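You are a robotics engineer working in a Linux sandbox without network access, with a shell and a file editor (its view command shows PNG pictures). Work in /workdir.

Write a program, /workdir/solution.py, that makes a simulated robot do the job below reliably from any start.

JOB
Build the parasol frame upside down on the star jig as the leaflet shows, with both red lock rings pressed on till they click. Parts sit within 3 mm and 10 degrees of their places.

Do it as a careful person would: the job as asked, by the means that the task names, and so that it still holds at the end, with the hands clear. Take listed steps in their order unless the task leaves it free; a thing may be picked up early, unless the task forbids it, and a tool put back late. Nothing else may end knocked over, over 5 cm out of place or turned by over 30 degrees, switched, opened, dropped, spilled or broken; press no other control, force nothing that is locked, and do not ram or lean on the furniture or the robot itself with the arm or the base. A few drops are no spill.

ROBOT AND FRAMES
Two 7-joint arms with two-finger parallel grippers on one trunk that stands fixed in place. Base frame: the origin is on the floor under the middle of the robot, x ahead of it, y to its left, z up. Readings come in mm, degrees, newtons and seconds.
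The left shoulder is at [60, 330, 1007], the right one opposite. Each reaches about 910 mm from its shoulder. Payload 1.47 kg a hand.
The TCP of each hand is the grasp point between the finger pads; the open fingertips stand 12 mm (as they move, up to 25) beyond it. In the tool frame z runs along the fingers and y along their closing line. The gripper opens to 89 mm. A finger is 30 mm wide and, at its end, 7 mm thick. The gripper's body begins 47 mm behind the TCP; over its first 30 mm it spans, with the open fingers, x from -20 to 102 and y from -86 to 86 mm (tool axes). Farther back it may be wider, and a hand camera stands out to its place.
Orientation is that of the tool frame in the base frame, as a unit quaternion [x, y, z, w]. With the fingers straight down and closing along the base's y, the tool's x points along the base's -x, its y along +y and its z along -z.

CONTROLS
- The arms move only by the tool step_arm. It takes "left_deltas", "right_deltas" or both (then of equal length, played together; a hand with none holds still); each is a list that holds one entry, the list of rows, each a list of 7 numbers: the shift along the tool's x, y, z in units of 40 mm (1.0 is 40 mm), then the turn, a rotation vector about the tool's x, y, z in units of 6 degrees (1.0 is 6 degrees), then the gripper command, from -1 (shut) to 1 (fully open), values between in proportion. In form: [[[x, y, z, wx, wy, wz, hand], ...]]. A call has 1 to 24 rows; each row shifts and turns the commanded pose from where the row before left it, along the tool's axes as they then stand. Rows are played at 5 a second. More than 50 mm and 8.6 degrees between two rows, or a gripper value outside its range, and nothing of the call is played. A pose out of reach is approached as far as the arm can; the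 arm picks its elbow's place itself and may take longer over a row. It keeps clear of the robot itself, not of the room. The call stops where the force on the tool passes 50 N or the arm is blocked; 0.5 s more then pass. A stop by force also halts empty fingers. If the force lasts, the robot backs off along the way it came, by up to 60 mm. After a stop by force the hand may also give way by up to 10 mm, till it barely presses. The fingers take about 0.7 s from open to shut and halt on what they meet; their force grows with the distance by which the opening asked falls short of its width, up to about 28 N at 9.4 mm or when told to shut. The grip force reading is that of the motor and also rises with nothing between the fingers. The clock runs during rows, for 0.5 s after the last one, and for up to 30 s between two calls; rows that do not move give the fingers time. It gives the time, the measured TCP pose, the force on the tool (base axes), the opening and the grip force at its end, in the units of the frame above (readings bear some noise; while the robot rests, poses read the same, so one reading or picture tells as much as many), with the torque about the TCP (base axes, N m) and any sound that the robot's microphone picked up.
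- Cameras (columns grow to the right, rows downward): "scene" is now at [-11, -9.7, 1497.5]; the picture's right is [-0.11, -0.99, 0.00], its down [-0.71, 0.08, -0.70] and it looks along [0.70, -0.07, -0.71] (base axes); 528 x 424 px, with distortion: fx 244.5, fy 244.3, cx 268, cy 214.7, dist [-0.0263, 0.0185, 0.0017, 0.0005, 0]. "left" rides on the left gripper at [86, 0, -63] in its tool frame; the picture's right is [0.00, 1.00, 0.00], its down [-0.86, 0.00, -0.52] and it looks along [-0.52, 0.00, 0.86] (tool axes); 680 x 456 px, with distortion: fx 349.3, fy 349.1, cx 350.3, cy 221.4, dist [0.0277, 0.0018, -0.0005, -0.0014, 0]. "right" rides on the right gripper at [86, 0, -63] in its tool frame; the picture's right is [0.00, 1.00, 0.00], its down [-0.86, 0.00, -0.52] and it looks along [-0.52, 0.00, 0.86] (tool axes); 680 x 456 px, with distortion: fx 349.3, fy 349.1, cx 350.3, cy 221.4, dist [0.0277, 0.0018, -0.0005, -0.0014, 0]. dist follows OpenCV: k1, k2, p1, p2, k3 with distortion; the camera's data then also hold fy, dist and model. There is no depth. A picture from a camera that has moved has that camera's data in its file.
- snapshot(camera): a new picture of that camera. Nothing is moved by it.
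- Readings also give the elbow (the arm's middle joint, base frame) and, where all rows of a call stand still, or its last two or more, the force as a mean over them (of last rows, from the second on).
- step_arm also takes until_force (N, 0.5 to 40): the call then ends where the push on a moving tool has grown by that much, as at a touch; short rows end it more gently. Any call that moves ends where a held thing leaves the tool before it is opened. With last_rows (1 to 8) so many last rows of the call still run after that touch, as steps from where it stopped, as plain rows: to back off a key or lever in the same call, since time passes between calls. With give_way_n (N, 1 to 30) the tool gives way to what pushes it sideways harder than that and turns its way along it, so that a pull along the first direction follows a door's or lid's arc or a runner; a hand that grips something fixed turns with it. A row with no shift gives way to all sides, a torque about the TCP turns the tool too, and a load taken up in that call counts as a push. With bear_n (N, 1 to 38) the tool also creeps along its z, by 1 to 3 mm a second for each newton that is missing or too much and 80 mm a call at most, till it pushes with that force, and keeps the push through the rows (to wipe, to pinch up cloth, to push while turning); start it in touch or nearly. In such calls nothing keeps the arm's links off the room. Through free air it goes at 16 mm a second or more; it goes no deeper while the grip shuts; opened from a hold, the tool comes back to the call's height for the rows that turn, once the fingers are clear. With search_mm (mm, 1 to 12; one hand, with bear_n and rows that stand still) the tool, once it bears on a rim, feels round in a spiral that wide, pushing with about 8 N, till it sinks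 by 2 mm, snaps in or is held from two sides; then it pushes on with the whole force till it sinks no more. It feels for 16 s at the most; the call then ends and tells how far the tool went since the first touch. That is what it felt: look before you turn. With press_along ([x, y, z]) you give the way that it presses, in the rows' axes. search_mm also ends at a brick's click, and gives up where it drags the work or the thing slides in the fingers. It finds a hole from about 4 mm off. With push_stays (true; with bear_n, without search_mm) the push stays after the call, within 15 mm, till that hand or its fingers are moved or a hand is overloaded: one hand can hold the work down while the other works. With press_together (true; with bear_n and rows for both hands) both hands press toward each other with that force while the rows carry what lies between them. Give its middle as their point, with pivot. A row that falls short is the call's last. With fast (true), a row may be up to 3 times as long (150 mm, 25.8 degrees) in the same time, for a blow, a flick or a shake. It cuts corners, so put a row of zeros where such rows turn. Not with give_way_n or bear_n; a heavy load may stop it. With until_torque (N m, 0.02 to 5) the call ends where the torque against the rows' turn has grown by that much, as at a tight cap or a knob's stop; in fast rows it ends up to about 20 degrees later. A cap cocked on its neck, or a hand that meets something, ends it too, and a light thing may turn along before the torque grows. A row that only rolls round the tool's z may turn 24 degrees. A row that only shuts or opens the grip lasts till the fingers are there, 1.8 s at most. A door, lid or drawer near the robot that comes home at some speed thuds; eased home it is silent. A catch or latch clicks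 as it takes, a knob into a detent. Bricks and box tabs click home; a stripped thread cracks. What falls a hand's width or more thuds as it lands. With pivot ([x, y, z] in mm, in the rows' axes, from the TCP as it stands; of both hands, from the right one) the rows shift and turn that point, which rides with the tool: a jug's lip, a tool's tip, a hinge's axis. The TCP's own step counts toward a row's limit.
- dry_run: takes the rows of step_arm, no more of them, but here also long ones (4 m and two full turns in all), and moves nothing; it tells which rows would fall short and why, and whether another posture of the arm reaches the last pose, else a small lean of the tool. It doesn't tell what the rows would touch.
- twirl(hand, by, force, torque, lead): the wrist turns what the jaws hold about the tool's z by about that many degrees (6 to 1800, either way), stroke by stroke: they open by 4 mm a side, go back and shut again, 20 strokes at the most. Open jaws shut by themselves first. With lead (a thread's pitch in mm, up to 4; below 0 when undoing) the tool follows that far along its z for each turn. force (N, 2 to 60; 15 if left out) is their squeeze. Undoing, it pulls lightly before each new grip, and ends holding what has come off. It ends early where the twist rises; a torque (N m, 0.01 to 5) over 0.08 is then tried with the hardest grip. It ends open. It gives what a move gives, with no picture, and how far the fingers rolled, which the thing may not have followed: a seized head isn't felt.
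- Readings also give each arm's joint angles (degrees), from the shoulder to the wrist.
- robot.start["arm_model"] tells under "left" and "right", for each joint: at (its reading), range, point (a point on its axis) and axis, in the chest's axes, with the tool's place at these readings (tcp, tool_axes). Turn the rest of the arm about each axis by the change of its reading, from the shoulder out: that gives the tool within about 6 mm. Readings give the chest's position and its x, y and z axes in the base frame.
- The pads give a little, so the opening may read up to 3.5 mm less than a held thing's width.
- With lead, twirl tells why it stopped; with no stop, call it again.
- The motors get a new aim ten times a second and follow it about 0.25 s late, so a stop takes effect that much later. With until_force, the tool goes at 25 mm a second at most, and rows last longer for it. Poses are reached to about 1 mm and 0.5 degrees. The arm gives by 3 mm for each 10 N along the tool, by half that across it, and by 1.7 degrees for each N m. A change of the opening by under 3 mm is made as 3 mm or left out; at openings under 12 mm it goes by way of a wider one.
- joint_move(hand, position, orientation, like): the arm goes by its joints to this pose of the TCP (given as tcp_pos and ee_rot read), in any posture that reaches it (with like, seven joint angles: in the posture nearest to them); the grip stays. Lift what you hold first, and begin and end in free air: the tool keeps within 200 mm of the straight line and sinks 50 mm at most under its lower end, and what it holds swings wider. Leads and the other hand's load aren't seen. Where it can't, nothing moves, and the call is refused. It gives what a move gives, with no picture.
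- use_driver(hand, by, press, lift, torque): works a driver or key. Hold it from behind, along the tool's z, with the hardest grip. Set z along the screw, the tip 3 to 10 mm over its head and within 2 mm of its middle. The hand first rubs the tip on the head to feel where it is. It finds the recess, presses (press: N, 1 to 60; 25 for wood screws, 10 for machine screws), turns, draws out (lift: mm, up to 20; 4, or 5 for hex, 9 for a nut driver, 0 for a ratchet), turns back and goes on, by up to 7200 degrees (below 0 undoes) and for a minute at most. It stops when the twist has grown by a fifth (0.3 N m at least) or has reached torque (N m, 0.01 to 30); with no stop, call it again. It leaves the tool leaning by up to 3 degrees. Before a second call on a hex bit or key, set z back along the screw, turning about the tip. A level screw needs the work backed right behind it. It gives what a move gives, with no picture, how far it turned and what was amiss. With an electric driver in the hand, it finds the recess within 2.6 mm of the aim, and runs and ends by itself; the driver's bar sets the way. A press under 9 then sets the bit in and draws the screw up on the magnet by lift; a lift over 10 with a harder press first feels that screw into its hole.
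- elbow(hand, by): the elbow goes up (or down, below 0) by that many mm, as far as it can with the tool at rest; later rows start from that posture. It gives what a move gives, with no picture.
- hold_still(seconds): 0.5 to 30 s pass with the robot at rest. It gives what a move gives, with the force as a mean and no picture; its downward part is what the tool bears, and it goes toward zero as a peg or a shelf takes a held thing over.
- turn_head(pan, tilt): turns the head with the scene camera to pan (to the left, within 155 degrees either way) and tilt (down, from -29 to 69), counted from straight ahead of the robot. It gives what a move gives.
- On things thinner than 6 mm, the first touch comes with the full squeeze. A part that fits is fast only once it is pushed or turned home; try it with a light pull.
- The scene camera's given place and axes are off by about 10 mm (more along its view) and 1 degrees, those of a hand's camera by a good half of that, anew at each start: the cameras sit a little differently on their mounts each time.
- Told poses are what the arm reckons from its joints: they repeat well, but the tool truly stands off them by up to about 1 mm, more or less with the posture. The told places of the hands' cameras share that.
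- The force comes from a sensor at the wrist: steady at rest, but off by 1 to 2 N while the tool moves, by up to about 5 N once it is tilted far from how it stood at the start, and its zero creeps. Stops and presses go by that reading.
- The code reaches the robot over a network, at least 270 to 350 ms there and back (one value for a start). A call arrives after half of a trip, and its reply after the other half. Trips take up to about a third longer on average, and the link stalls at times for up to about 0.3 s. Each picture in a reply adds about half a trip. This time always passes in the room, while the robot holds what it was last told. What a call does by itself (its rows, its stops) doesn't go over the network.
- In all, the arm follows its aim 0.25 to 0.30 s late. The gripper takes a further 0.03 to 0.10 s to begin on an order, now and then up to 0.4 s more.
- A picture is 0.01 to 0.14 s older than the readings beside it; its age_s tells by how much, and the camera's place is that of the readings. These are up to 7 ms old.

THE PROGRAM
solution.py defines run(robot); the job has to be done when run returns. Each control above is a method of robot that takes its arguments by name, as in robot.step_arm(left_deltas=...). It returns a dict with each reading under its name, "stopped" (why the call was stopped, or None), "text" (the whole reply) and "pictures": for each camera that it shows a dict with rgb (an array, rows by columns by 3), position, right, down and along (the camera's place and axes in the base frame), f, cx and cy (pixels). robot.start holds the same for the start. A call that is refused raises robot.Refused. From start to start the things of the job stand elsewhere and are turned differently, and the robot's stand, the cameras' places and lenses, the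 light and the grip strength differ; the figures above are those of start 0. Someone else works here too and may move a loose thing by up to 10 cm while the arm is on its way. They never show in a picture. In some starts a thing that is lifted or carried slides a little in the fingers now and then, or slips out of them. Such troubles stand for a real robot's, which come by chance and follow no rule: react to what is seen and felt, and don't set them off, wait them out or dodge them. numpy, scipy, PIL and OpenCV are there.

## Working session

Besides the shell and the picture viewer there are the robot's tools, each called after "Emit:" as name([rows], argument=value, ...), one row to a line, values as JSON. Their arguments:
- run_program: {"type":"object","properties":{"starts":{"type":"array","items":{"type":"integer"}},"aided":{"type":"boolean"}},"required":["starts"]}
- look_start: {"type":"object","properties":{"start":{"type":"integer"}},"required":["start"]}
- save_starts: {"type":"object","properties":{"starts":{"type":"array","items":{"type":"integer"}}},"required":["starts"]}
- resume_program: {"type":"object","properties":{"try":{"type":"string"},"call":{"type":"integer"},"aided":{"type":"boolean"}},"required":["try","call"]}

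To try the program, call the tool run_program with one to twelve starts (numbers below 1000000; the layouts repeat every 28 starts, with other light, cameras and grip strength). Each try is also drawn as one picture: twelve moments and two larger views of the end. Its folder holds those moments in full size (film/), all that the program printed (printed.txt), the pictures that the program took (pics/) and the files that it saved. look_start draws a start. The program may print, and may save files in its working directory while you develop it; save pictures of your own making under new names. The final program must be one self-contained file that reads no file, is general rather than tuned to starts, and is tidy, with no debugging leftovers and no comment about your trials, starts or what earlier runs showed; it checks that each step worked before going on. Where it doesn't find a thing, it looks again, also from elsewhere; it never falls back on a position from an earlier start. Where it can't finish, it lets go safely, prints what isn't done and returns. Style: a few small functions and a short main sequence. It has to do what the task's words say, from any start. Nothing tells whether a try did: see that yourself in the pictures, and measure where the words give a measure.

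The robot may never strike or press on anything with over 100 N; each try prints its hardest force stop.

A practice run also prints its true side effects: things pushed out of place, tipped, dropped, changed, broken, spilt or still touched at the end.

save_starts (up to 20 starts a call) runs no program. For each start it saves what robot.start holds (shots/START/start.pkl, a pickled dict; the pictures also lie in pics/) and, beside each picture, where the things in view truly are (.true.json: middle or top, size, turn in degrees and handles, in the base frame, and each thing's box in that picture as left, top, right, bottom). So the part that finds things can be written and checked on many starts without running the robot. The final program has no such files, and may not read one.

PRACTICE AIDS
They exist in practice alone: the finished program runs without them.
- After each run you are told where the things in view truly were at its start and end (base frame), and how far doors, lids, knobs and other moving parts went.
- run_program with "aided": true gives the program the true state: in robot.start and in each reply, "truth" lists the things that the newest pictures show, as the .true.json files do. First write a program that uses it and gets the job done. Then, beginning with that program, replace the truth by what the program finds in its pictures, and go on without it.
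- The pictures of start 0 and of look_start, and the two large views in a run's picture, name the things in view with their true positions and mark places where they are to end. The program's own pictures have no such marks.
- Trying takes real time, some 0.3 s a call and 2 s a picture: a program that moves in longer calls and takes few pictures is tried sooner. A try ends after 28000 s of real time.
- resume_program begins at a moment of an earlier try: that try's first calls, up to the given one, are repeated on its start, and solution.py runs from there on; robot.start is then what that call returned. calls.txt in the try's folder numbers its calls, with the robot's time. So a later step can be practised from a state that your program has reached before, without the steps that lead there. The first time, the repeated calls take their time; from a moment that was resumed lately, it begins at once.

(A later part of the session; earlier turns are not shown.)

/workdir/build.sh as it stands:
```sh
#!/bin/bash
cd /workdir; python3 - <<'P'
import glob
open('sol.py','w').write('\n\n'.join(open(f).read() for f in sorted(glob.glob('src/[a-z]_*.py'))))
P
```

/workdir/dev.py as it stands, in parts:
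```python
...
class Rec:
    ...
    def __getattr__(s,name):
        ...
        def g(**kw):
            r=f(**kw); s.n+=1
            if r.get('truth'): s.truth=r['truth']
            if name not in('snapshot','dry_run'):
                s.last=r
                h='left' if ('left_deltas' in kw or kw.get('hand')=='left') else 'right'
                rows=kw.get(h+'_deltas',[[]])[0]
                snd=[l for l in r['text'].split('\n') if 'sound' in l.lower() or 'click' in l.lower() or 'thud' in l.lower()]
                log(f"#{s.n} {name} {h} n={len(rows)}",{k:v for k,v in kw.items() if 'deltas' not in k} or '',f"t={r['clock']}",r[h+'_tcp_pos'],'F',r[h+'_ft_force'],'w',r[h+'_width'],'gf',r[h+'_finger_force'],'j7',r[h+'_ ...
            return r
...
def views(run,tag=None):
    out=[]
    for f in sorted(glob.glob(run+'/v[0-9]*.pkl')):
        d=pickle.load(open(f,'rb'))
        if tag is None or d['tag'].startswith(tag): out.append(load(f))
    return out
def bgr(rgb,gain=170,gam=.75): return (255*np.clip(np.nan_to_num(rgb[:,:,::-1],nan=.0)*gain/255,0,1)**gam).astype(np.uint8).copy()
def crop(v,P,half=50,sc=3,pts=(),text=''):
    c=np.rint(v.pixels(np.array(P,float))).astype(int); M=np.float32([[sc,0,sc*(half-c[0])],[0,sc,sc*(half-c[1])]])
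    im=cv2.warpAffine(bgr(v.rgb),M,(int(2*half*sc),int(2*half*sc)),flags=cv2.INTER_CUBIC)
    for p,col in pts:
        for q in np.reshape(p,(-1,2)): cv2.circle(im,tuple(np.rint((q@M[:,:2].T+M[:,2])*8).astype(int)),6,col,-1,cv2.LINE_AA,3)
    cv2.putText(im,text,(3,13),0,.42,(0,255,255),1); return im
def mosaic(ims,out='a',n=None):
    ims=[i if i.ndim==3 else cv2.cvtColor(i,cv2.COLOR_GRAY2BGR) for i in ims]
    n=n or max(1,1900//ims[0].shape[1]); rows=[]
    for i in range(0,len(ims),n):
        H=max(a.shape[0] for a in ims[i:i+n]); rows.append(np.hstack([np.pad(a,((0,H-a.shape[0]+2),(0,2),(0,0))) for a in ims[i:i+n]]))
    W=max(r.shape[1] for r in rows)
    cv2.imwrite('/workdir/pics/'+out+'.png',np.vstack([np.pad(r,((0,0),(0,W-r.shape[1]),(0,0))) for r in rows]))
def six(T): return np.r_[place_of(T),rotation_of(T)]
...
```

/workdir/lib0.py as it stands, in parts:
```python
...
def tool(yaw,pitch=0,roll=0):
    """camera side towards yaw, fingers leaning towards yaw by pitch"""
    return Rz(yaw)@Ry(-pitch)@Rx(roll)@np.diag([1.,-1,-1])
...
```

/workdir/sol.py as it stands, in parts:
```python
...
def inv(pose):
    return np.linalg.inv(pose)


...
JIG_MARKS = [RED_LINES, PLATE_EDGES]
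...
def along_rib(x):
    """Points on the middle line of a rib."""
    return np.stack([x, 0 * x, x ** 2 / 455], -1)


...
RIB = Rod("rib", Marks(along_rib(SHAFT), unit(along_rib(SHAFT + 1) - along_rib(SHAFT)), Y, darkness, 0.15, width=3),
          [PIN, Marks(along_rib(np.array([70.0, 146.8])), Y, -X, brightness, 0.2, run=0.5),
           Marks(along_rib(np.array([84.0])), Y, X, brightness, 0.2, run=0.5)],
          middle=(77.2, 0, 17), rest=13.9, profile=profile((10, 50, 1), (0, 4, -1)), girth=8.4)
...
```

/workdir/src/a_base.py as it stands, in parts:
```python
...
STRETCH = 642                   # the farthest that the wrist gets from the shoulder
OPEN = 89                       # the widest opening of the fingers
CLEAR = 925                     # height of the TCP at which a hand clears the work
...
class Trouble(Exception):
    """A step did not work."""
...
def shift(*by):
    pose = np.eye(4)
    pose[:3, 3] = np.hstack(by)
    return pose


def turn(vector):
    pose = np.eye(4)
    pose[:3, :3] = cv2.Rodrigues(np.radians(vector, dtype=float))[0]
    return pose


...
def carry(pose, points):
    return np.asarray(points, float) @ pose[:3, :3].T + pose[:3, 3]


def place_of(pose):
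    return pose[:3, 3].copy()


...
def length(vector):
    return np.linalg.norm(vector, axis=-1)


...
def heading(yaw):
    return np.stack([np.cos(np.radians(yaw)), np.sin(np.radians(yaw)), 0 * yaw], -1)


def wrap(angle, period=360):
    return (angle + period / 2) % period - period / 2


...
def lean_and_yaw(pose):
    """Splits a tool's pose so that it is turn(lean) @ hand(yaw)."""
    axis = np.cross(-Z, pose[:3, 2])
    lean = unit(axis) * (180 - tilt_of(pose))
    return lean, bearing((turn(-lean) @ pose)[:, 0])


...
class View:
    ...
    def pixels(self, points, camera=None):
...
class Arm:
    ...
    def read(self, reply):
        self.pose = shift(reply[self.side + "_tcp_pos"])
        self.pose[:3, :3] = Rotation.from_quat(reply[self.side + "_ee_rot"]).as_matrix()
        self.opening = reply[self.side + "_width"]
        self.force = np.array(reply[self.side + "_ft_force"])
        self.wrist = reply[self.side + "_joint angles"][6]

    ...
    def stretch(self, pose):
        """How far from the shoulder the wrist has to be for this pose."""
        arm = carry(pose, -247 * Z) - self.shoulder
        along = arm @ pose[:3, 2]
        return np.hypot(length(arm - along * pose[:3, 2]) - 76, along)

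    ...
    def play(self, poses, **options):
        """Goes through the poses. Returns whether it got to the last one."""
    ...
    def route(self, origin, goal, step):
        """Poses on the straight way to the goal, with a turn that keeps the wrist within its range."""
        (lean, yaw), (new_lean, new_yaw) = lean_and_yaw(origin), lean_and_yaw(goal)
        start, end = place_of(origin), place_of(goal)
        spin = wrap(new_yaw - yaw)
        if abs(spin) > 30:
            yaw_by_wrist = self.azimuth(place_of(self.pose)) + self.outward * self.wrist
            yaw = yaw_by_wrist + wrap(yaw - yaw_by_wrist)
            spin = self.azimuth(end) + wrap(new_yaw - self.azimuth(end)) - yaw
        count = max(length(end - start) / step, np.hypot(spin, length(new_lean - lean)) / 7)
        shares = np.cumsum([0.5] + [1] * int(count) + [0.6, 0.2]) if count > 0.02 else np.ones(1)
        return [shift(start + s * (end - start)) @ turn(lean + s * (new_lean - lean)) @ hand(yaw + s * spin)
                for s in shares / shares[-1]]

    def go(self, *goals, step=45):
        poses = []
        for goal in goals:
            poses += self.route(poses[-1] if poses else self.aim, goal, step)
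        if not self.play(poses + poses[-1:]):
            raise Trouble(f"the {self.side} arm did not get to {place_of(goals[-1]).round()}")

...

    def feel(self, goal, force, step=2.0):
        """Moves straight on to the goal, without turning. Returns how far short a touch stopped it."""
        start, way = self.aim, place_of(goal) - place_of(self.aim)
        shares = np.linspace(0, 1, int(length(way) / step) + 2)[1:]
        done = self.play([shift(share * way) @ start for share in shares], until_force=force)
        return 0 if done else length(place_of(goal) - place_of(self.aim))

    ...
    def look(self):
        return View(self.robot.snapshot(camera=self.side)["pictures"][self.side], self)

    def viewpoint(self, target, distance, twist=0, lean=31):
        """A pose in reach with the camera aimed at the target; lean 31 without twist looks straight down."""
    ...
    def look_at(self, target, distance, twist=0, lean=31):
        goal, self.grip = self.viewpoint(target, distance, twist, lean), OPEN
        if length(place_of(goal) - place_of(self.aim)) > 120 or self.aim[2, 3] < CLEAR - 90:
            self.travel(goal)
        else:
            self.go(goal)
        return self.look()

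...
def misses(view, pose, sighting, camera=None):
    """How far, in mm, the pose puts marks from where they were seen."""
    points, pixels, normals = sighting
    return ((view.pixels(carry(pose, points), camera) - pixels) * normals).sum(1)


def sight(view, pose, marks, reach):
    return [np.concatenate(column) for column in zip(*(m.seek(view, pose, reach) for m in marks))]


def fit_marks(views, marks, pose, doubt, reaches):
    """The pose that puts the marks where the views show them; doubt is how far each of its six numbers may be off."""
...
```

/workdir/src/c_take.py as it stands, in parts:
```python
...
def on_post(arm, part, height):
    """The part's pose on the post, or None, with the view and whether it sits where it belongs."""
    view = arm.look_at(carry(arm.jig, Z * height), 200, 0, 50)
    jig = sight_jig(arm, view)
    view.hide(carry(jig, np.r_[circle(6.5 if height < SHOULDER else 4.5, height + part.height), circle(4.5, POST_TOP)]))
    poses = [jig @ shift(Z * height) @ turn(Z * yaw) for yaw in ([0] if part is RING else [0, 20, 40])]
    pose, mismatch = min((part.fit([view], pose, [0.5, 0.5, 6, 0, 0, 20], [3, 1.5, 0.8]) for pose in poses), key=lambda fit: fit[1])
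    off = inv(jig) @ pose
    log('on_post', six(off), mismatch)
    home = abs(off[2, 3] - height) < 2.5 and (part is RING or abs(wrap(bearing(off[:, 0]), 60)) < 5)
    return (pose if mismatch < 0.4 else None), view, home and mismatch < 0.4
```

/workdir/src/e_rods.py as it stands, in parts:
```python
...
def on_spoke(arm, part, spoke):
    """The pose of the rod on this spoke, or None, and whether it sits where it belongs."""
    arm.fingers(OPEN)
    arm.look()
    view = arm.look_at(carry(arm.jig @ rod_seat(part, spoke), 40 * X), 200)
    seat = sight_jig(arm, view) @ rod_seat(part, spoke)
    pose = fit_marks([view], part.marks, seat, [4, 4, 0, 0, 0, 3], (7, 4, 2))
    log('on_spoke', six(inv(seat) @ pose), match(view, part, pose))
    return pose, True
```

```bash
cd /workdir && tail -9 runs/018_start6/log.txt | cut -c1-400; echo; tail -36 runs/018_start25/log.txt | cut -c1-250
```

```text
#41 look v013 left find rib
#42 step_arm left n=14  t=110.9 [527.8, 226.3, 841.4] F [0.0, -0.6, 0.0] w 88.8 gf 0.0 j7 148.4  
#43 look v014 left pre rib
#44 step_arm left n=4  t=113.1 [525.3, 226.1, 816.5] F [0.0, -0.1, 0.1] w 14.4 gf 0.0 j7 147.1  
#45 step_arm left n=7 {'until_force': 3} t=115.4 [525.4, 225.8, 797.8] F [-0.1, -0.7, -0.1] w 14.4 gf 0.0 j7 146.3  
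#46 step_arm left n=2  t=117.2 [525.4, 225.8, 797.7] F [0.0, -0.4, 0.1] w 8.4 gf 27.8 j7 146.3  
#47 step_arm left n=7  t=119.5 [525.5, 225.7, 857.2] F [0.1, -0.1, -0.6] w 8.4 gf 27.8 j7 148.9  
held [-88.74   0.22  38.89 179.87  -0.4    0.35]
#48 step_arm left n=18  t=122.1 [555.9, 151.3, 925.2] F [0.1, -0.5, -0.4] w 8.4 gf 27.8 j7 175.5  

on_post [ 0.15 -0.13 13.71  0.   -0.    0.15] 0.105943084
CHECK notch 37
#38 step_arm left n=15  t=98.1 [523.7, 307.5, 978.1] F [0.1, 0.1, -0.7] w 88.8 gf 0.1 j7 15.8  
#39 look v012 left find rib
#40 step_arm left n=12  t=103.0 [630.9, 237.1, 845.2] F [-0.4, 0.3, -0.7] w 88.8 gf 0.2 j7 2.0  
#41 look v013 left pre rib
#42 step_arm left n=4  t=105.2 [629.9, 237.2, 820.5] F [0.3, 0.5, -0.5] w 15.6 gf 0.1 j7 1.7  
#43 step_arm left n=7 {'until_force': 3} t=107.5 [629.5, 237.0, 800.3] F [-0.2, 0.8, -0.8] w 15.6 gf 0.1 j7 0.8  
#44 step_arm left n=2  t=109.1 [629.6, 237.0, 800.5] F [-0.2, 0.7, -0.8] w 8.4 gf 27.8 j7 0.8  
#45 step_arm left n=7  t=111.4 [630.6, 237.6, 860.2] F [0.3, 0.9, -1.3] w 8.4 gf 27.5 j7 3.9  
held [-89.58  -0.04  18.6  178.38  -0.01  23.38]
#46 step_arm left n=17  t=115.8 [697.4, 33.8, 827.3] F [-0.1, 0.8, -0.7] w 8.4 gf 28.1 j7 56.3  
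#47 look v014 left inhand rib 0
#48 step_arm left n=5  t=118.3 [695.9, 32.2, 817.4] F [-0.3, 0.5, -0.6] w 8.4 gf 28.3 j7 57.4  
#49 step_arm left n=11 {'until_force': 2} t=121.3 [694.3, 31.1, 808.4] F [0.1, 1.2, 1.0] w 8.4 gf 29.0 j7 57.5  
short 0
#50 look v015 left inhand rib 0
#51 step_arm left n=2  t=123.3 [693.9, 30.9, 807.2] F [0.0, 0.6, -1.0] w 15.6 gf 0.1 j7 57.8  
#52 step_arm left n=6  t=125.4 [694.7, 30.9, 847.4] F [0.0, 0.9, -0.9] w 15.6 gf 0.1 j7 57.4  
#53 step_arm left n=2  t=127.3 [694.6, 30.9, 847.0] F [-0.1, 0.9, -0.9] w 88.8 gf 0.0 j7 57.4  
#54 look v016 left after rib 0
#55 step_arm left n=13  t=131.4 [627.7, 30.3, 871.8] F [9.2, -2.6, 0.2] w 87.6 gf 0.0 j7 -1.6  
#56 look v017 left after rib 0
on_spoke [ 0.  0.  0.  0. -0.  0.] (0.0, 0.0)
#57 step_arm left n=15  t=135.8 [521.6, 304.0, 977.5] F [0.0, 0.7, -0.7] w 88.8 gf 0.1 j7 10.5  
#58 look v018 left find rib
#59 step_arm left n=13  t=140.8 [637.3, 210.3, 842.2] F [-0.3, 0.7, -0.5] w 88.8 gf 0.0 j7 6.1  
#60 look v019 left pre rib
#61 step_arm left n=4  t=143.1 [635.0, 211.1, 817.7] F [0.3, 0.7, -0.6] w 15.2 gf 0.1 j7 5.8  
#62 step_arm left n=7 {'until_force': 3} t=145.4 [635.6, 210.6, 797.4] F [0.2, 0.5, -0.7] w 15.2 gf 0.0 j7 5.5  
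#63 step_arm left n=2  t=147.0 [635.6, 210.9, 797.6] F [0.3, 0.8, -0.5] w 8.4 gf 28.0 j7 5.9  
#64 step_arm left n=7  t=149.3 [635.5, 211.1, 857.6] F [-0.1, 0.8, -0.8] w 8.4 gf 27.8 j7 7.0  
held [-88.2   -0.43  38.01 179.88   0.46   0.36]
#65 step_arm left n=24  t=155.1 [612.0, 83.2, 825.1] F [-0.1, 0.5, -0.8] w 8.0 gf 28.0 j7 104.6  
#66 step_arm left n=1  t=156.2 [612.3, 82.9, 826.0] F [0.1, 0.7, -0.8] w 8.0 gf 28.2 j7 105.0  
#67 look v020 left inhand rib 1
```

```bash
cd /workdir && python3 - <<'E'
s=open('src/a_base.py').read()
s=s.replace("""        self.wrist = reply[self.side + "_joint angles"][6]""","""        self.wrist = reply[self.side + "_joint angles"][4:]""")
s=s.replace("self.outward * self.wrist\n","self.outward * self.wrist[2]\n")
a=s.index("    def go(self"); b=s.index("    def feel(self")
s=s[:a]+'''    def reach(self, *goals, step=45):
        poses = []
        for goal in goals:
            poses += self.route(poses[-1] if poses else self.aim, goal, step)
        return self.play(poses + poses[-1:])

    def go(self, *goals, step=45):
        if not self.reach(*goals, step=step):
            raise Trouble(f"the {self.side} arm did not get to {place_of(goals[-1]).round()}")

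    def aloft(self, pose, height=CLEAR):
        """The pose raised clear of the work, and drawn in if that is out of reach."""
        pose = shift(Z * max(height - pose[2, 3], 0)) @ pose
        while self.stretch(pose) > STRETCH:
            pose = shift(-5 * heading(self.azimuth(place_of(pose)))) @ pose
        return pose

    def untwist(self, pose):
        """Goes by the joints to the arm's plain posture, well above the pose."""
        self.go(self.aloft(self.aim, CLEAR + 70))
        pose = self.aloft(pose, CLEAR + 70)
        azimuth = self.azimuth(place_of(pose))
        like = [-self.outward * azimuth, 0, 0, 100, 0, 70, self.outward * wrap(lean_and_yaw(pose)[1] - azimuth)]
        self.read(self.robot.joint_move(hand=self.side, position=place_of(pose).tolist(), like=list(map(float, like)),
                                        orientation=Rotation.from_matrix(pose[:3, :3]).as_quat().tolist()))
        self.aim = pose

    def travel(self, goal):
        """Goes up, over and down to the goal."""
        if not self.reach(self.aloft(self.aim), self.aloft(goal)) or abs(self.wrist[0]) > 90 and self.wrist[1] < 0:
            self.untwist(goal)
        if length(place_of(goal - self.aim)) > 2:
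            self.go(goal)

'''+s[b:]
a=s.index("        goal, self.grip = self.viewpoint"); b=s.index("        return self.look()")
s=s[:a]+"""        self.grip = OPEN
        self.travel(self.viewpoint(target, distance, twist, lean))
"""+s[b:]
open('src/a_base.py','w').write(s)
s=open('src/e_rods.py').read()
s=s.replace("40 * X), 200)","40 * X), 225)")
open('src/e_rods.py','w').write(s)
s=open('src/c_take.py').read()
s=s.replace("Z * height), 200, 0, 50)","Z * height), 225, 0, 50)")
open('src/c_take.py','w').write(s)
s=open('dev.py').read()
s=s.replace("'j7',r[h+'_joint angles'][6],r['stopped'] or ''","'j',[round(j) for j in r[h+'_joint angles']],(r['stopped'] or '')[:60]")
open('dev.py','w').write(s)
E
./build.sh
```

```text
(no output)
```

Emit:
run_program(starts=[6,25], aided=true)

```text
start 6: the program crashed; ended at 456 s after 209 calls; force stops 0; side effects: none; picture: runs/019_start6/film.png
truly, at the start (base frame, mm): star jig middle [515.0, -15.0, 797.0], turned -90.0 degrees; wide notch middle [351.0, 327.0, 752.0], turned 131.0 degrees; wide runner middle [610.0, -281.0, 762.0], turned 48.0 degrees; curved rib middle [526.0, 357.0, 785.0], turned -5.0 degrees; silver stretcher middle [496.0, -232.0, 761.0], turned -6.0 degrees; curved rib middle [524.0, 331.0, 785.0], turned -5.0 degrees; silver stretcher middle [493.0, -258.0, 761.0], turned -6.0 degrees; curved rib middle [521.0, 305.0, 785.0], turned -5.0 degrees; silver stretcher middle [491.0, -283.0, 761.0], turned -6.0 degrees; curved rib middle [519.0, 279.0, 785.0], turned -5.0 degrees; silver stretcher middle [488.0, -309.0, 761.0], turned -6.0 degrees; curved rib middle [516.0, 253.0, 785.0], turned -5.0 degrees; silver stretcher middle [485.0, -335.0, 761.0], turned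 -6.0 degrees; curved rib middle [514.0, 227.0, 785.0], turned -5.0 degrees; silver stretcher middle [483.0, -361.0, 761.0], turned -6.0 degrees; red lock ring middle [392.0, 264.0, 753.0], turned -95.0 degrees
truly, at the end (base frame, mm): star jig middle [515.0, -15.0, 797.0], turned -90.0 degrees; wide notch middle [515.0, -15.0, 770.0], turned -86.0 degrees; wide runner middle [610.0, -281.0, 762.0], turned 48.0 degrees; curved rib middle [589.0, -57.0, 792.0], turned -30.0 degrees; silver stretcher middle [496.0, -232.0, 761.0], turned -6.0 degrees; curved rib middle [515.0, -100.0, 792.0], turned -90.0 degrees; silver stretcher middle [493.0, -258.0, 761.0], turned -6.0 degrees; curved rib middle [441.0, -57.0, 792.0], turned -150.0 degrees; silver stretcher middle [491.0, -283.0, 761.0], turned -6.0 degrees; curved rib middle [441.0, 28.0, 792.0], turned 150.0 degrees; silver stretcher middle [488.0, -309.0, 761.0], turned -6.0 degrees; curved rib middle [515.0, 71.0, 792.0], turned 90.0 degrees; silver stretcher middle [485.0, -335.0, 761.0], turned -6.0 degrees; curved rib middle [588.0, 28.0, 792.0], turned 30.0 degrees; silver stretcher middle [483.0, -361.0, 761.0], turned -6.0 degrees; red lock ring middle [515.0, -15.0, 775.0], turned 14.0 degrees
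notch True False [([515.0, -15.0, 770.0], -90.0, 0, [760.0, 780.0])]
rib 0 [86.7 -0.1 48.4] 793.0 0 0
rib 1 [88.5  0.1 51.4] 796.0 -1 2
rib 2 [86.  -1.8 50.4] 795.0 1 2
rib 3 [86.   0.  48.4] 793.0 0 0
rib 4 [85.9  0.6 48.4] 793.0 0 0
rib 5 [86.9  0.8 48.4] 793.0 0 0
Traceback (most recent call last):
  File "solution.py", line 24, in run
    mount(R,L,RING,COLLAR+9);
    ~~~~~^^^^^^^^^^^^^^^^^^^
  File "solution.py", line 7, in mount
    R.tag='inhand '+n; thread(a,part,held,height)
                       ~~~~~~^^^^^^^^^^^^^^^^^^^^
  File "/workdir/sol.py", line 736, in thread
    arm.go(shift(Z * 30) @ arm.aim, step=20)
    ~~~~~~^^^^^^^^^^^^^^^^^^^^^^^^^^^^^^^^^^
  File "/workdir/sol.py", line 256, in go
    raise Trouble(f"the {self.side} arm did not get to {place_of(goals[-1]).round()}")
sol.Trouble: the left arm did not get to [507. -10. 827.]

start 25: the program crashed; ended at 440 s after 207 calls; force stops 0; side effects: none; picture: runs/019_start25/film.png
truly, at the start (base frame, mm): star jig middle [615.0, -15.0, 797.0], turned -90.0 degrees; wide notch middle [451.0, 236.0, 750.0], turned 180.0 degrees; wide runner middle [539.0, -413.0, 758.0], turned 107.0 degrees; curved rib middle [625.0, 340.0, 785.0], turned 0.0 degrees; silver stretcher middle [654.0, -220.0, 761.0], turned -3.0 degrees; curved rib middle [625.0, 314.0, 785.0], turned 0.0 degrees; silver stretcher middle [653.0, -246.0, 761.0], turned -3.0 degrees; curved rib middle [625.0, 288.0, 785.0], turned 0.0 degrees; silver stretcher middle [651.0, -272.0, 761.0], turned -3.0 degrees; curved rib middle [625.0, 262.0, 785.0], turned 0.0 degrees; silver stretcher middle [650.0, -298.0, 761.0], turned -3.0 degrees; curved rib middle [625.0, 236.0, 785.0], turned 0.0 degrees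; silver stretcher middle [649.0, -324.0, 761.0], turned -3.0 degrees; curved rib middle [625.0, 210.0, 785.0], turned 0.0 degrees; silver stretcher middle [648.0, -350.0, 761.0], turned -3.0 degrees; red lock ring middle [458.0, 373.0, 744.0], turned 43.0 degrees
truly, at the end (base frame, mm): star jig middle [615.0, -15.0, 797.0], turned -90.0 degrees; wide notch middle [615.0, -15.0, 770.0], turned 89.0 degrees; wide runner middle [539.0, -413.0, 758.0], turned 107.0 degrees; curved rib middle [689.0, -58.0, 793.0], turned -30.0 degrees; silver stretcher middle [654.0, -220.0, 761.0], turned -3.0 degrees; curved rib middle [615.0, -100.0, 792.0], turned -90.0 degrees; silver stretcher middle [653.0, -246.0, 761.0], turned -3.0 degrees; curved rib middle [541.0, -57.0, 792.0], turned -150.0 degrees; silver stretcher middle [651.0, -272.0, 761.0], turned -3.0 degrees; curved rib middle [542.0, 27.0, 792.0], turned 150.0 degrees; silver stretcher middle [650.0, -298.0, 761.0], turned -3.0 degrees; curved rib middle [689.0, 28.0, 792.0], turned 30.0 degrees; silver stretcher middle [649.0, -324.0, 761.0], turned -3.0 degrees; curved rib middle [615.0, 70.0, 792.0], turned 90.0 degrees; silver stretcher middle [648.0, -350.0, 761.0], turned -3.0 degrees; red lock ring middle [615.0, -15.0, 775.0], turned 65.0 degrees
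notch True False [([615.0, -15.0, 770.0], 89.0, 0, [760.0, 780.0])]
rib 0 [86.5 -1.6 47.3] 793.0 0 0
rib 1 [84.2 -1.  46.3] 792.0 0 0
rib 2 [90.6  0.2 51.3] 797.0 0 1
rib 3 [86.1  1.3 46.3] 792.0 0 0
rib 4 [87.3  0.2 47.3] 793.0 0 0
rib 5 [87.6 -0.6 47.3] 793.0 0 0
Traceback (most recent call last):
  File "solution.py", line 24, in run
    mount(R,L,RING,COLLAR+9);
    ~~~~~^^^^^^^^^^^^^^^^^^^
  File "solution.py", line 7, in mount
    R.tag='inhand '+n; thread(a,part,held,height)
                       ~~~~~~^^^^^^^^^^^^^^^^^^^^
  File "/workdir/sol.py", line 736, in thread
    arm.go(shift(Z * 30) @ arm.aim, step=20)
    ~~~~~~^^^^^^^^^^^^^^^^^^^^^^^^^^^^^^^^^^
  File "/workdir/sol.py", line 256, in go
    raise Trouble(f"the {self.side} arm did not get to {place_of(goals[-1]).round()}")
sol.Trouble: the left arm did not get to [609.  -9. 827.]
```

```bash
cd /workdir && for s in 6 25; do grep -E "^(short|on_spoke|held|on_post)|joint_move" runs/019_start$s/log.txt | cut -c1-150; tail -8 runs/019_start$s/log.txt | cut -c1-330; done; grep -B1 -A12 "inhand rib 2" runs/019_start25/log.txt | head -14| cut -c1-200;  cat > t2.py <<'E'
from dev import *
ims=[]
for r in ('runs/019_start6','runs/019_start25'):
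    for v in views(r,'after rib')[1::2]:
        ims.append(crop(v,carry(v.d['jig'],Z*22),32,4.8,text=v.d['tag']))
mosaic(ims,'a',6)
E
python3 t2.py
```

```text
held [-22.9    0.36  33.1    1.34 135.15   0.3 ]
on_post [ 0.54 -0.16 14.61  0.   -0.    1.12] 0.118953556
#47 joint_move left n=0 {'hand': 'left', 'position': [431.04772412871466, 328.53687178482335, 995.0], 'like': [0.22592952784665477, 0.0, 0.0, 100.0, 0
held [ -87.71    0.74   39.69 -179.99    0.22    0.18]
short 1.5386287276742785
on_spoke [-0.67 -0.05  0.   -0.    0.    0.12] (1.0, 1.0)
held [ -88.57    0.07   39.67 -179.89    0.16   -0.19]
short 3.430159514137288
on_spoke [ 2.2   2.06  0.    0.    0.   -0.67] (0.8, 0.4)
held [-87.98  -0.4   39.44 180.     0.07   0.  ]
short 5.617076560598735
on_spoke [ 0.45 -1.69  0.   -0.   -0.    0.8 ] (1.0, 0.8)
held [ -87.98   -0.23   40.05 -179.88    0.17    0.17]
short 0
on_spoke [ 1.56  0.03  0.   -0.    0.   -0.12] (0.88, 0.4)
held [ -88.2     0.12   40.07 -179.99    0.36    0.18]
short 0.5348908420533376
on_spoke [-0.49  0.53  0.    0.    0.   -0.3 ] (0.96, 0.8)
held [ -88.96   -0.29   38.97 -179.99    0.01    0.18]
short 1.127580037103372
on_spoke [ 0.74  0.53  0.    0.   -0.   -0.29] (1.0, 0.4)
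held [-16.39   0.31  25.64 -34.94 131.15 -14.59]
#202 step_arm left n=4  t=435.3 [508.0, -10.2, 892.4] F [-0.4, -1.1, -0.3] w 32.8 gf 27.6 j [-47, 62, 86, 132, -119, 40, 71]  
#203 look v054 left inhand ring
#204 step_arm left n=4  t=437.8 [507.5, -9.8, 889.0] F [0.0, -0.8, -0.6] w 32.8 gf 27.8 j [-47, 62, 85, 133, -122, 39, 73]  
#205 step_arm left n=24 {'until_force': 6} t=443.5 [506.5, -9.2, 819.2] F [-0.1, -0.9, -0.4] w 32.8 gf 28.1 j [-43, 69, 76, 132, -136, 41, 79]  
#206 step_arm left n=8 {'until_force': 6} t=446.2 [507.0, -10.1, 801.2] F [0.1, -1.0, 0.8] w 32.4 gf 28.2 j [-42, 71, 74, 131, -138, 41, 80] stopped in row 8 (left hand): the force on the tool changed  
#207 step_arm left n=24 {'until_force': 33} t=451.9 [507.3, -10.5, 797.4] F [-2.8, 4.3, 24.5] w 32.4 gf 27.3 j [-42, 72, 73, 130, -141, 41, 80]  
#208 step_arm left n=2  t=454.4 [507.4, -9.7, 797.6] F [0.1, -1.0, -0.3] w 42.4 gf 0.0 j [-42, 72, 73, 131, -141, 41, 80]  
#209 step_arm left n=5  t=456.3 [507.9, -10.2, 813.9] F [0.5, -1.1, -0.4] w 42.4 gf 0.1 j [-42, 69, 75, 131, -136, 40, 79]  
held [-23.17  -1.    32.68 128.83  74.28  53.53]
on_post [ 0.03 -0.31 14.96  0.   -0.   -0.06] 0.09963923
held [-89.89  -0.04  18.15 178.4   -0.15  23.38]
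short 0.780170324592941
on_spoke [-0.54 -0.51  0.    0.    0.    0.01] (1.0, 0.8)
held [-88.36  -0.04  38.53 179.89  -0.14   0.  ]
short 6.314912170832868
on_spoke [-1.48 -0.3   0.    0.    0.    0.2 ] (0.84, 0.6)
held [ -88.15   -0.64   38.43 -179.89   -0.37    0.18]
short 7.771113043597352
on_spoke [ 3.75 -1.44  0.   -0.    0.    0.5 ] (1.0, 0.4)
held [-88.49   0.32  39.13 179.77  -0.34  -0.36]
short 2.6248293006179937
on_spoke [-0.01 -0.43  0.   -0.   -0.    0.13] (0.88, 0.6)
held [ -90.62   -0.29   17.67 -178.32    0.05  -23.57]
short 0.9148728157212702
on_spoke [-0.82 -0.38  0.    0.   -0.    0.04] (1.0, 0.8)
held [ -88.9     0.6    10.96 -177.3     0.38  -30.96]
short 0
on_spoke [ 0.63 -0.17  0.    0.    0.    0.15] (1.0, 0.8)
held [ -16.73    0.18   25.37 -129.43   73.68  -53.44]
#200 step_arm left n=4  t=419.1 [608.2, -8.5, 896.5] F [0.4, 0.3, -0.1] w 32.4 gf 27.3 j [73, 29, -41, 112, 109, 16, -97]  
#201 look v055 left inhand ring
#202 step_arm left n=4  t=421.5 [607.9, -8.4, 889.5] F [0.3, 0.3, -0.2] w 32.4 gf 28.4 j [73, 30, -42, 112, 118, 17, -105]  
#203 step_arm left n=24 {'until_force': 6} t=427.2 [608.1, -8.6, 818.1] F [0.5, 0.2, 0.0] w 32.4 gf 27.7 j [72, 41, -42, 110, 133, 24, -115]  
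#204 step_arm left n=8 {'until_force': 6} t=429.9 [608.0, -8.7, 801.4] F [0.4, 0.0, 0.6] w 32.4 gf 27.9 j [72, 43, -43, 110, 136, 26, -117] stopped in row 8 (left hand): the force on the tool changed  
#205 step_arm left n=24 {'until_force': 33} t=435.5 [608.9, -9.0, 797.5] F [-4.8, 2.5, 18.8] w 32.4 gf 28.1 j [72, 44, -43, 110, 139, 27, -119]  
#206 step_arm left n=2  t=438.0 [609.9, -8.9, 797.3] F [0.2, 0.2, 0.0] w 42.4 gf 0.0 j [72, 44, -43, 110, 139, 27, -119]  
#207 step_arm left n=5  t=439.9 [607.5, -8.5, 816.1] F [-0.1, 0.5, -0.4] w 42.4 gf 0.0 j [73, 41, -43, 111, 134, 24, -116]  
#99 step_arm left n=6  t=217.1 [525.6, 37.4, 824.7] F [0.1, 0.7, -1.0] w 8.0 gf 27.9 j [24, 26, 9, 107, -5, 49, -174]  
#100 look v026 left inhand rib 2
#101 step_arm left n=5  t=219.6 [527.7, 36.8, 814.4] F [-0.6, 0.3, -0.8] w 8.0 gf 27.9 j [25, 28, 8, 106, -6, 48, -174]  
#102 step_arm left n=10 {'until_force': 2} t=221.4 [527.9, 36.7, 812.4] F [-0.2, 0.7, -0.5] w 8.0 gf 27.6 j [24, 28, 8, 106, -6, 48, -173] stopped in row 5 (left hand): the force on the tool changed  
short 7.771113043597352
#103 look v027 left inhand rib 2
#104 step_arm left n=2  t=223.4 [528.0, 36.7, 812.5] F [0.1, 0.9, -1.0] w 15.6 gf 0.0 j [25, 28, 8, 106, -6, 48, -173]  
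#105 step_arm left n=6  t=225.5 [528.1, 36.9, 852.3] F [0.4, 0.5, -0.8] w 15.6 gf 0.1 j [24, 24, 9, 104, -5, 53, -173]  
#106 step_arm left n=2  t=227.4 [528.0, 36.9, 852.1] F [0.3, 0.5, -0.8] w 88.8 gf 0.0 j [24, 24, 9, 104, -5, 53, -173]  
#107 look v028 left after rib 2
#108 step_arm left n=24  t=233.7 [533.5, 34.6, 925.0] F [-0.3, 0.8, -0.4] w 88.8 gf 0.0 j [32, 6, 0, 125, 0, 26, -46]  
#109 step_arm left n=9  t=236.5 [535.7, 33.3, 925.2] F [0.2, 0.8, -0.4] w 88.8 gf 0.1 j [36, 5, -4, 132, 1, 12, -1]  
#110 step_arm left n=4  t=238.1 [535.5, 33.8, 892.7] F [0.0, 0.9, -0.5] w 88.8 gf 0.0 j [35, 9, -3, 133, 2, 7, -2]  
#111 look v029 left after rib 2
```

View /workdir/pics/a.png

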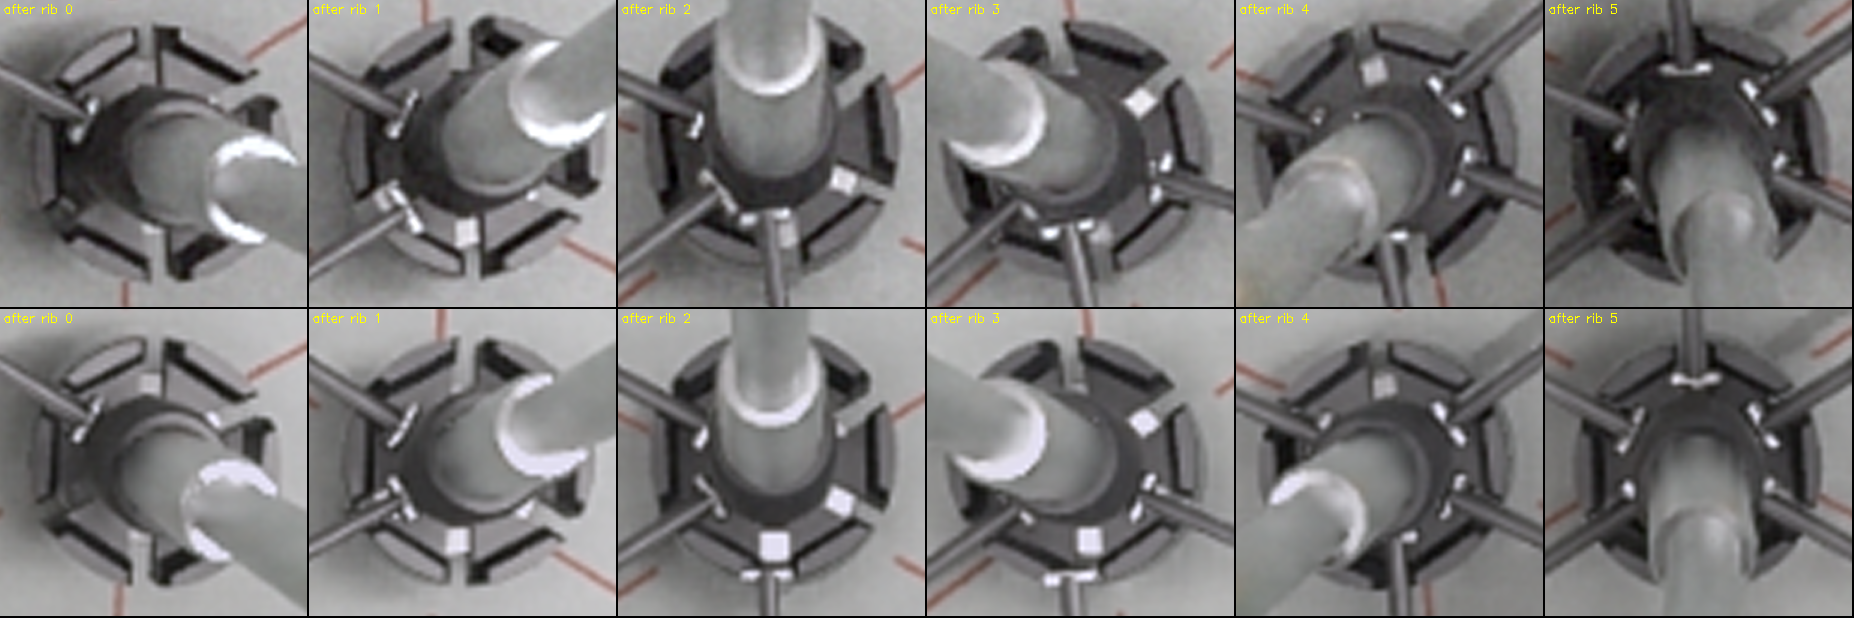

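```bash
cd /workdir && cat > t2.py <<'E'
from dev import *
ims=[]
for r in ('runs/019_start6','runs/019_start25'):
    vs=views(r,'inhand rib'); print(six(vs[0].d['mount']))
    for k in range(6):
        o=[]
        for v in vs[2*k:2*k+2]:
            held,S=v.d['extra']['held'],v.d['extra']['S']
            jig=fit_marks([v],JIG_MARKS,v.d['jig'],[4,4,2,.3,.3,1],(9,4,2))
            P=fit_marks([v],[RIB.shaft],v.tool@held,[0,2,0,0,0,2],(4,2))
            s=sight(v,P,[RIB.shaft],2)
            F=jig@turn(Z*60*k)
            o+=[six(inv(F)@P),six(inv(v.tool@held)@P)[[1,5]],(int((s[0][:,0]<70).sum()),int((s[0][:,0]>70).sum()))]
        print(k,*o[:1],'|',*o[3:])
        if r.endswith('6') or k==2: ims.append(crop(v,carry(P,[30,0,2]),60,2.6,[(v.pixels(carry(P,along_rib(np.arange(0,70,8.)))),(0,0,255)),(v.pixels(carry(F,[(r,0,25) for r in (0,8.5,12,16.5)])),(0,255,0))]))
mosaic(ims,'a',6)
E
python3 t2.py
```

```text
[-6.71  4.37  7.66  0.25  0.53 -0.26]
0 [16.23  0.96 36.84  0.09 -1.57  0.36] | [11.09  0.27 19.96  0.13 -1.28  0.  ] [0.75 0.25] (0, 7)
1 [14.15 -3.21 36.83  0.   -1.42  1.16] | [12.37  1.57 21.42  0.01 -1.34 -0.48] [-1.43  0.86] (0, 6)
2 [14.23  2.47 36.16 -0.25 -1.39 -1.58] | [12.83 -4.02 22.99 -0.08 -1.82  1.76] [-1.06  0.12] (0, 7)
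3 [13.53  0.43 37.13  0.06 -1.2  -0.48] | [11.07 -0.17 18.32 -0.21 -1.31 -0.28] [ 1.3  -1.09] (0, 7)
4 [13.5  -1.81 36.77  0.17 -0.99  1.43] | [11.38  0.28 18.43  0.13 -1.52 -0.25] [-1.75  1.23] (0, 7)
5 [14.53 -0.67 37.72  0.03 -1.46 -0.22] | [10.54  1.9  19.11  0.16 -1.32 -1.02] [ 1.95 -0.66] (0, 6)
[-2.34 -1.26  0.12  0.04 -0.14  0.12]
0 [15.22  2.68 38.09 -0.11 -1.35 -0.98] | [11.19  0.96 19.07 -0.   -1.21 -0.38] [ 2.97 -1.34] (0, 9)
1 [13.63  2.24 37.66 -0.06 -1.31 -0.79] | [11.85 -1.25 24.53 -0.07 -1.36  0.42] [ 0.83 -0.09] (0, 6)
2 [15.38  1.32 38.28  0.13 -1.24 -0.46] | [13.05 -1.83 25.72 -0.32 -1.32  0.61] [-0.86  0.73] (0, 6)
3 [13.21 -0.14 39.23  0.16 -1.29 -0.04] | [10.49 -0.42 20.58  0.08 -1.27  0.15] [-0.41  0.28] (0, 6)
4 [13.47  0.85 37.27  0.29 -1.27 -0.41] | [11.    1.18 19.39 -0.25 -1.14 -0.23] [ 1.03 -0.76] (0, 9)
5 [14.51  0.68 37.95  0.43 -1.52  0.3 ] | [11.41 -0.2  19.24  0.24 -1.24  0.28] [-0.55  0.42] (5, 10)
```

View /workdir/pics/a.png

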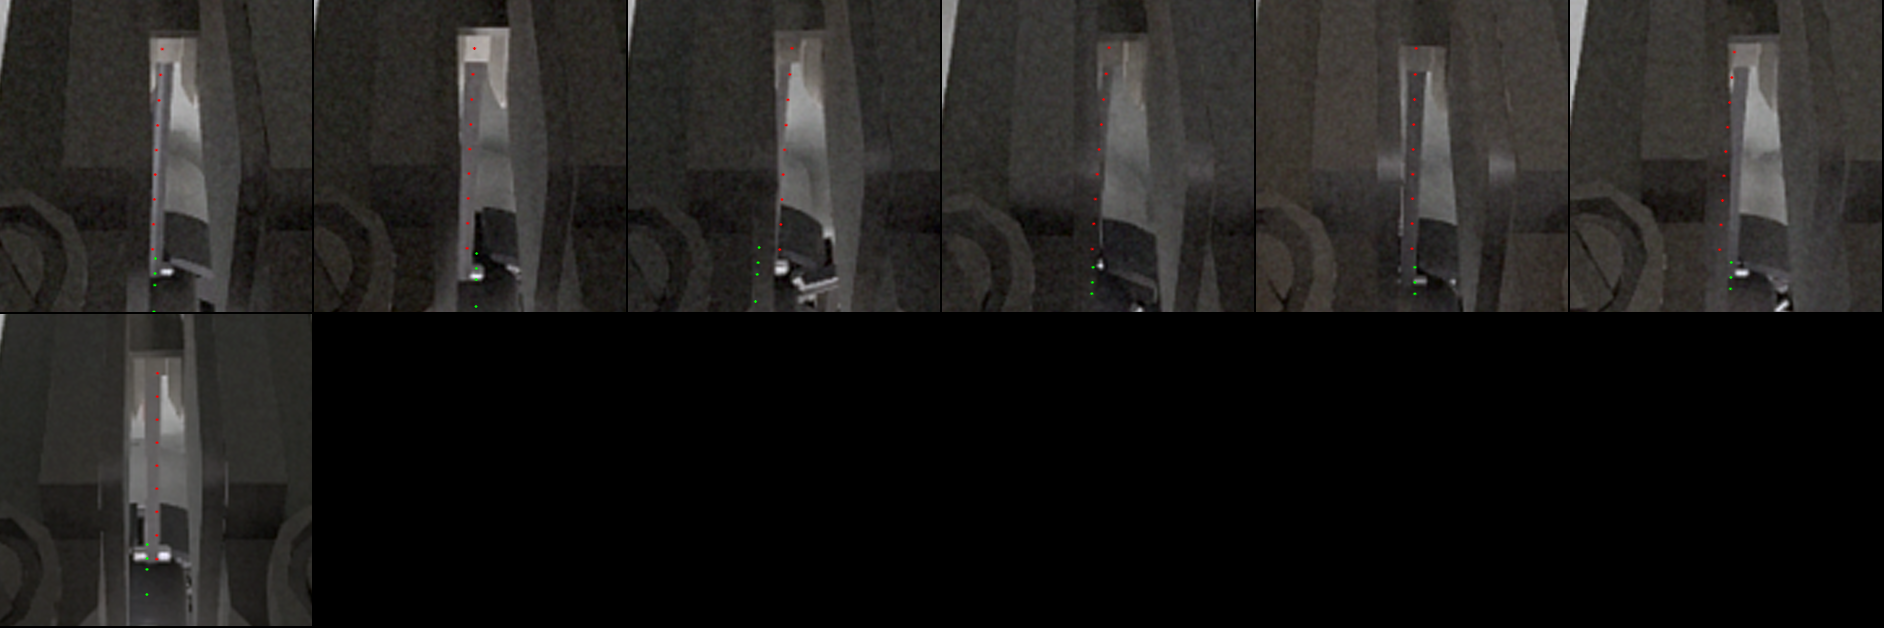

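```bash
cd /workdir && cat > t2.py <<'E'
from dev import *
def squared(held,part):
    pitch=np.degrees(np.arctan2(-held[2,0],held[0,0]))
    return shift(carry(held,part.middle)*[1,0,1])@turn(Y*pitch)@turn(X*180)@shift(-part.middle)
ims=[]
for r in ('runs/019_start6','runs/019_start25'):
    vs=views(r,'inhand rib')
    for k in range(6):
        o=[]
        for v in vs[2*k:2*k+2]:
            held,S=v.d['extra']['held'],v.d['extra']['S']; held=squared(held,RIB)
            jig=fit_marks([v],JIG_MARKS,v.d['jig'],[4,4,2,.3,.3,1],(9,4,2))
            P=v.tool@held
            s=sight(v,P,[RIB.shaft],2); m=misses(v,P,s)
            F=jig@turn(Z*60*k)
            v.free[:]=1; e=sight(v,P,RIB.ends,4); 
            o+=[six(inv(F)@P)[[0,1,2,5]],np.median(m).round(2),dict(zip(e[0][:,0].astype(int).tolist(),misses(v,P,e).round(1).tolist()))]
        print(k,*o[1:3],'|',*o[3:],m.round(1))
        ims.append(crop(v,carry(P,[10,0,2]),30,5,[(v.pixels(carry(P,along_rib(np.arange(0,70,8.)))),(0,0,255)),(v.pixels(carry(F,[(r,0,25) for r in (0,8.5,12,16.5)])),(0,255,0))]))
mosaic(ims,'a',6)
E
python3 t2.py
```

```text
0 -0.38 {0: 1.5, 146: -0.9} | [11.09  0.26 19.96 -0.38] -0.82 {146: 2.2} [-0.8 -0.8 -0.9 -1.  -0.6 -0.7 -1.3]
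1 0.13 {0: 1.1, 146: -0.4} | [12.4   3.07 21.42 -1.45] -0.56 {146: 3.1} [-0.6 -0.5 -0.5 -0.5 -0.8 -1.2]
2 0.86 {0: -0.1, 146: 0.2} | [12.81 -3.36 22.99  1.69] 0.51 {146: 1.4} [ 0.4  0.5  0.6  0.6  0.5 -0.   0.5]
3 0.41 {0: 0.8, 146: -1.2} | [11.09 -1.7  18.32  0.69] 0.79 {146: 0.8} [0.5 0.5 0.7 0.9 0.9 0.8 1. ]
4 -1.58 {} | [11.43  2.16 18.44 -1.71] -1.25 {} [-1.1 -1.3 -1.2 -1.1 -1.4 -1.5]
5 -0.73 {0: 0.3, 146: -1.0} | [10.52 -0.33 19.11 -0.37] -0.77 {146: 1.7} [-1.  -0.8 -0.8 -0.4 -0.5 -0.8]
0 -0.49 {146: 0.3} | [11.24 -2.05 19.07  0.88] -0.34 {146: 1.3} [-0.6 -0.6 -0.5 -0.4 -0.3 -0.2 -0.1  0.   0. ]
1 -0.6 {0: 0.2, 146: -0.3} | [11.86 -2.12 24.53  0.42] -0.97 {0: 1.5, 146: 1.3} [-1.  -1.  -1.  -0.9 -0.9 -1.1]
2 -0.31 {0: -0.8, 146: 0.5} | [13.05 -1.61 25.72  0.11] -0.85 {0: -0.9, 146: 0.9} [-0.9 -0.8 -0.7 -0.6 -1.  -1.1]
3 -0.76 {0: 0.0, 146: 0.6} | [10.49  0.31 20.59 -0.34] -0.55 {0: 3.5, 146: 2.4} [-0.5 -0.4 -0.6 -0.5 -0.6 -0.7]
4 0.57 {146: -1.9} | [11.01 -0.13 19.4   0.48] 0.34 {146: -1.9} [0.1 0.2 0.3 0.3 0.3 0.4 0.4 0.6 0.5]
5 -0.3 {146: 0.4} | [11.41  0.95 19.24 -0.38] -0.21 {146: 0.6, 84: 0.9} [-0.1 -0.1 -0.1 -0.3 -0.3 -0.4 -0.5 -0.1 -0.2 -0.7]
```

View /workdir/pics/a.png

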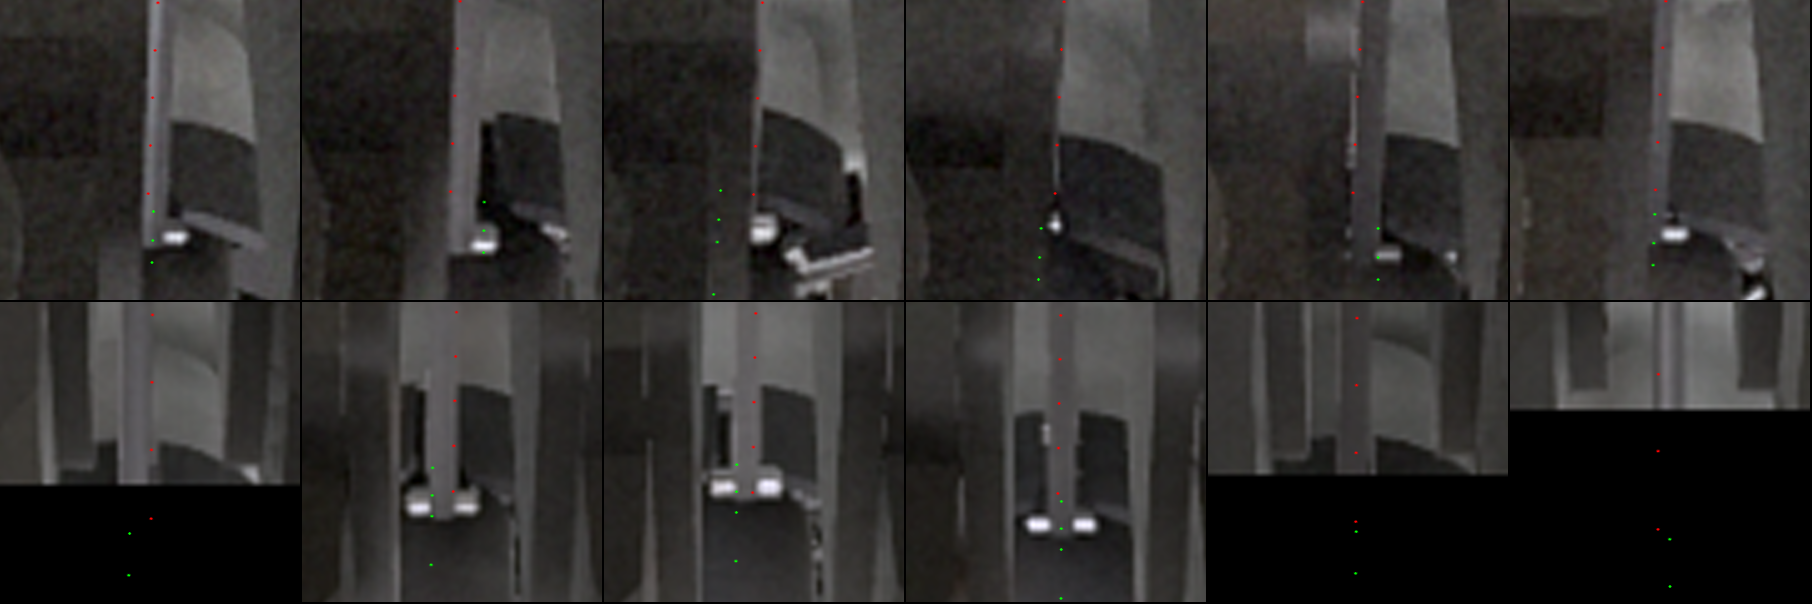

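```bash
cd /workdir && cat > t2.py <<'E'
from dev import *
ims=[]
for r in ('runs/019_start6','runs/019_start25'):
    vs=views(r,'inhand rib')
    for k in (0,2,3,4,5):
        v=vs[2*k]; c=int(v.pixels(carry(v.tool,[0,0,10]))[0])
        ims.append(cv2.resize(bgr(v.rgb[90:,c-36:c+36],gain=200,gam=.6),None,fx=2.7,fy=2.7,interpolation=cv2.INTER_CUBIC))
mosaic(ims,'a',10)
E
python3 t2.py
```

```text
(no output)
```

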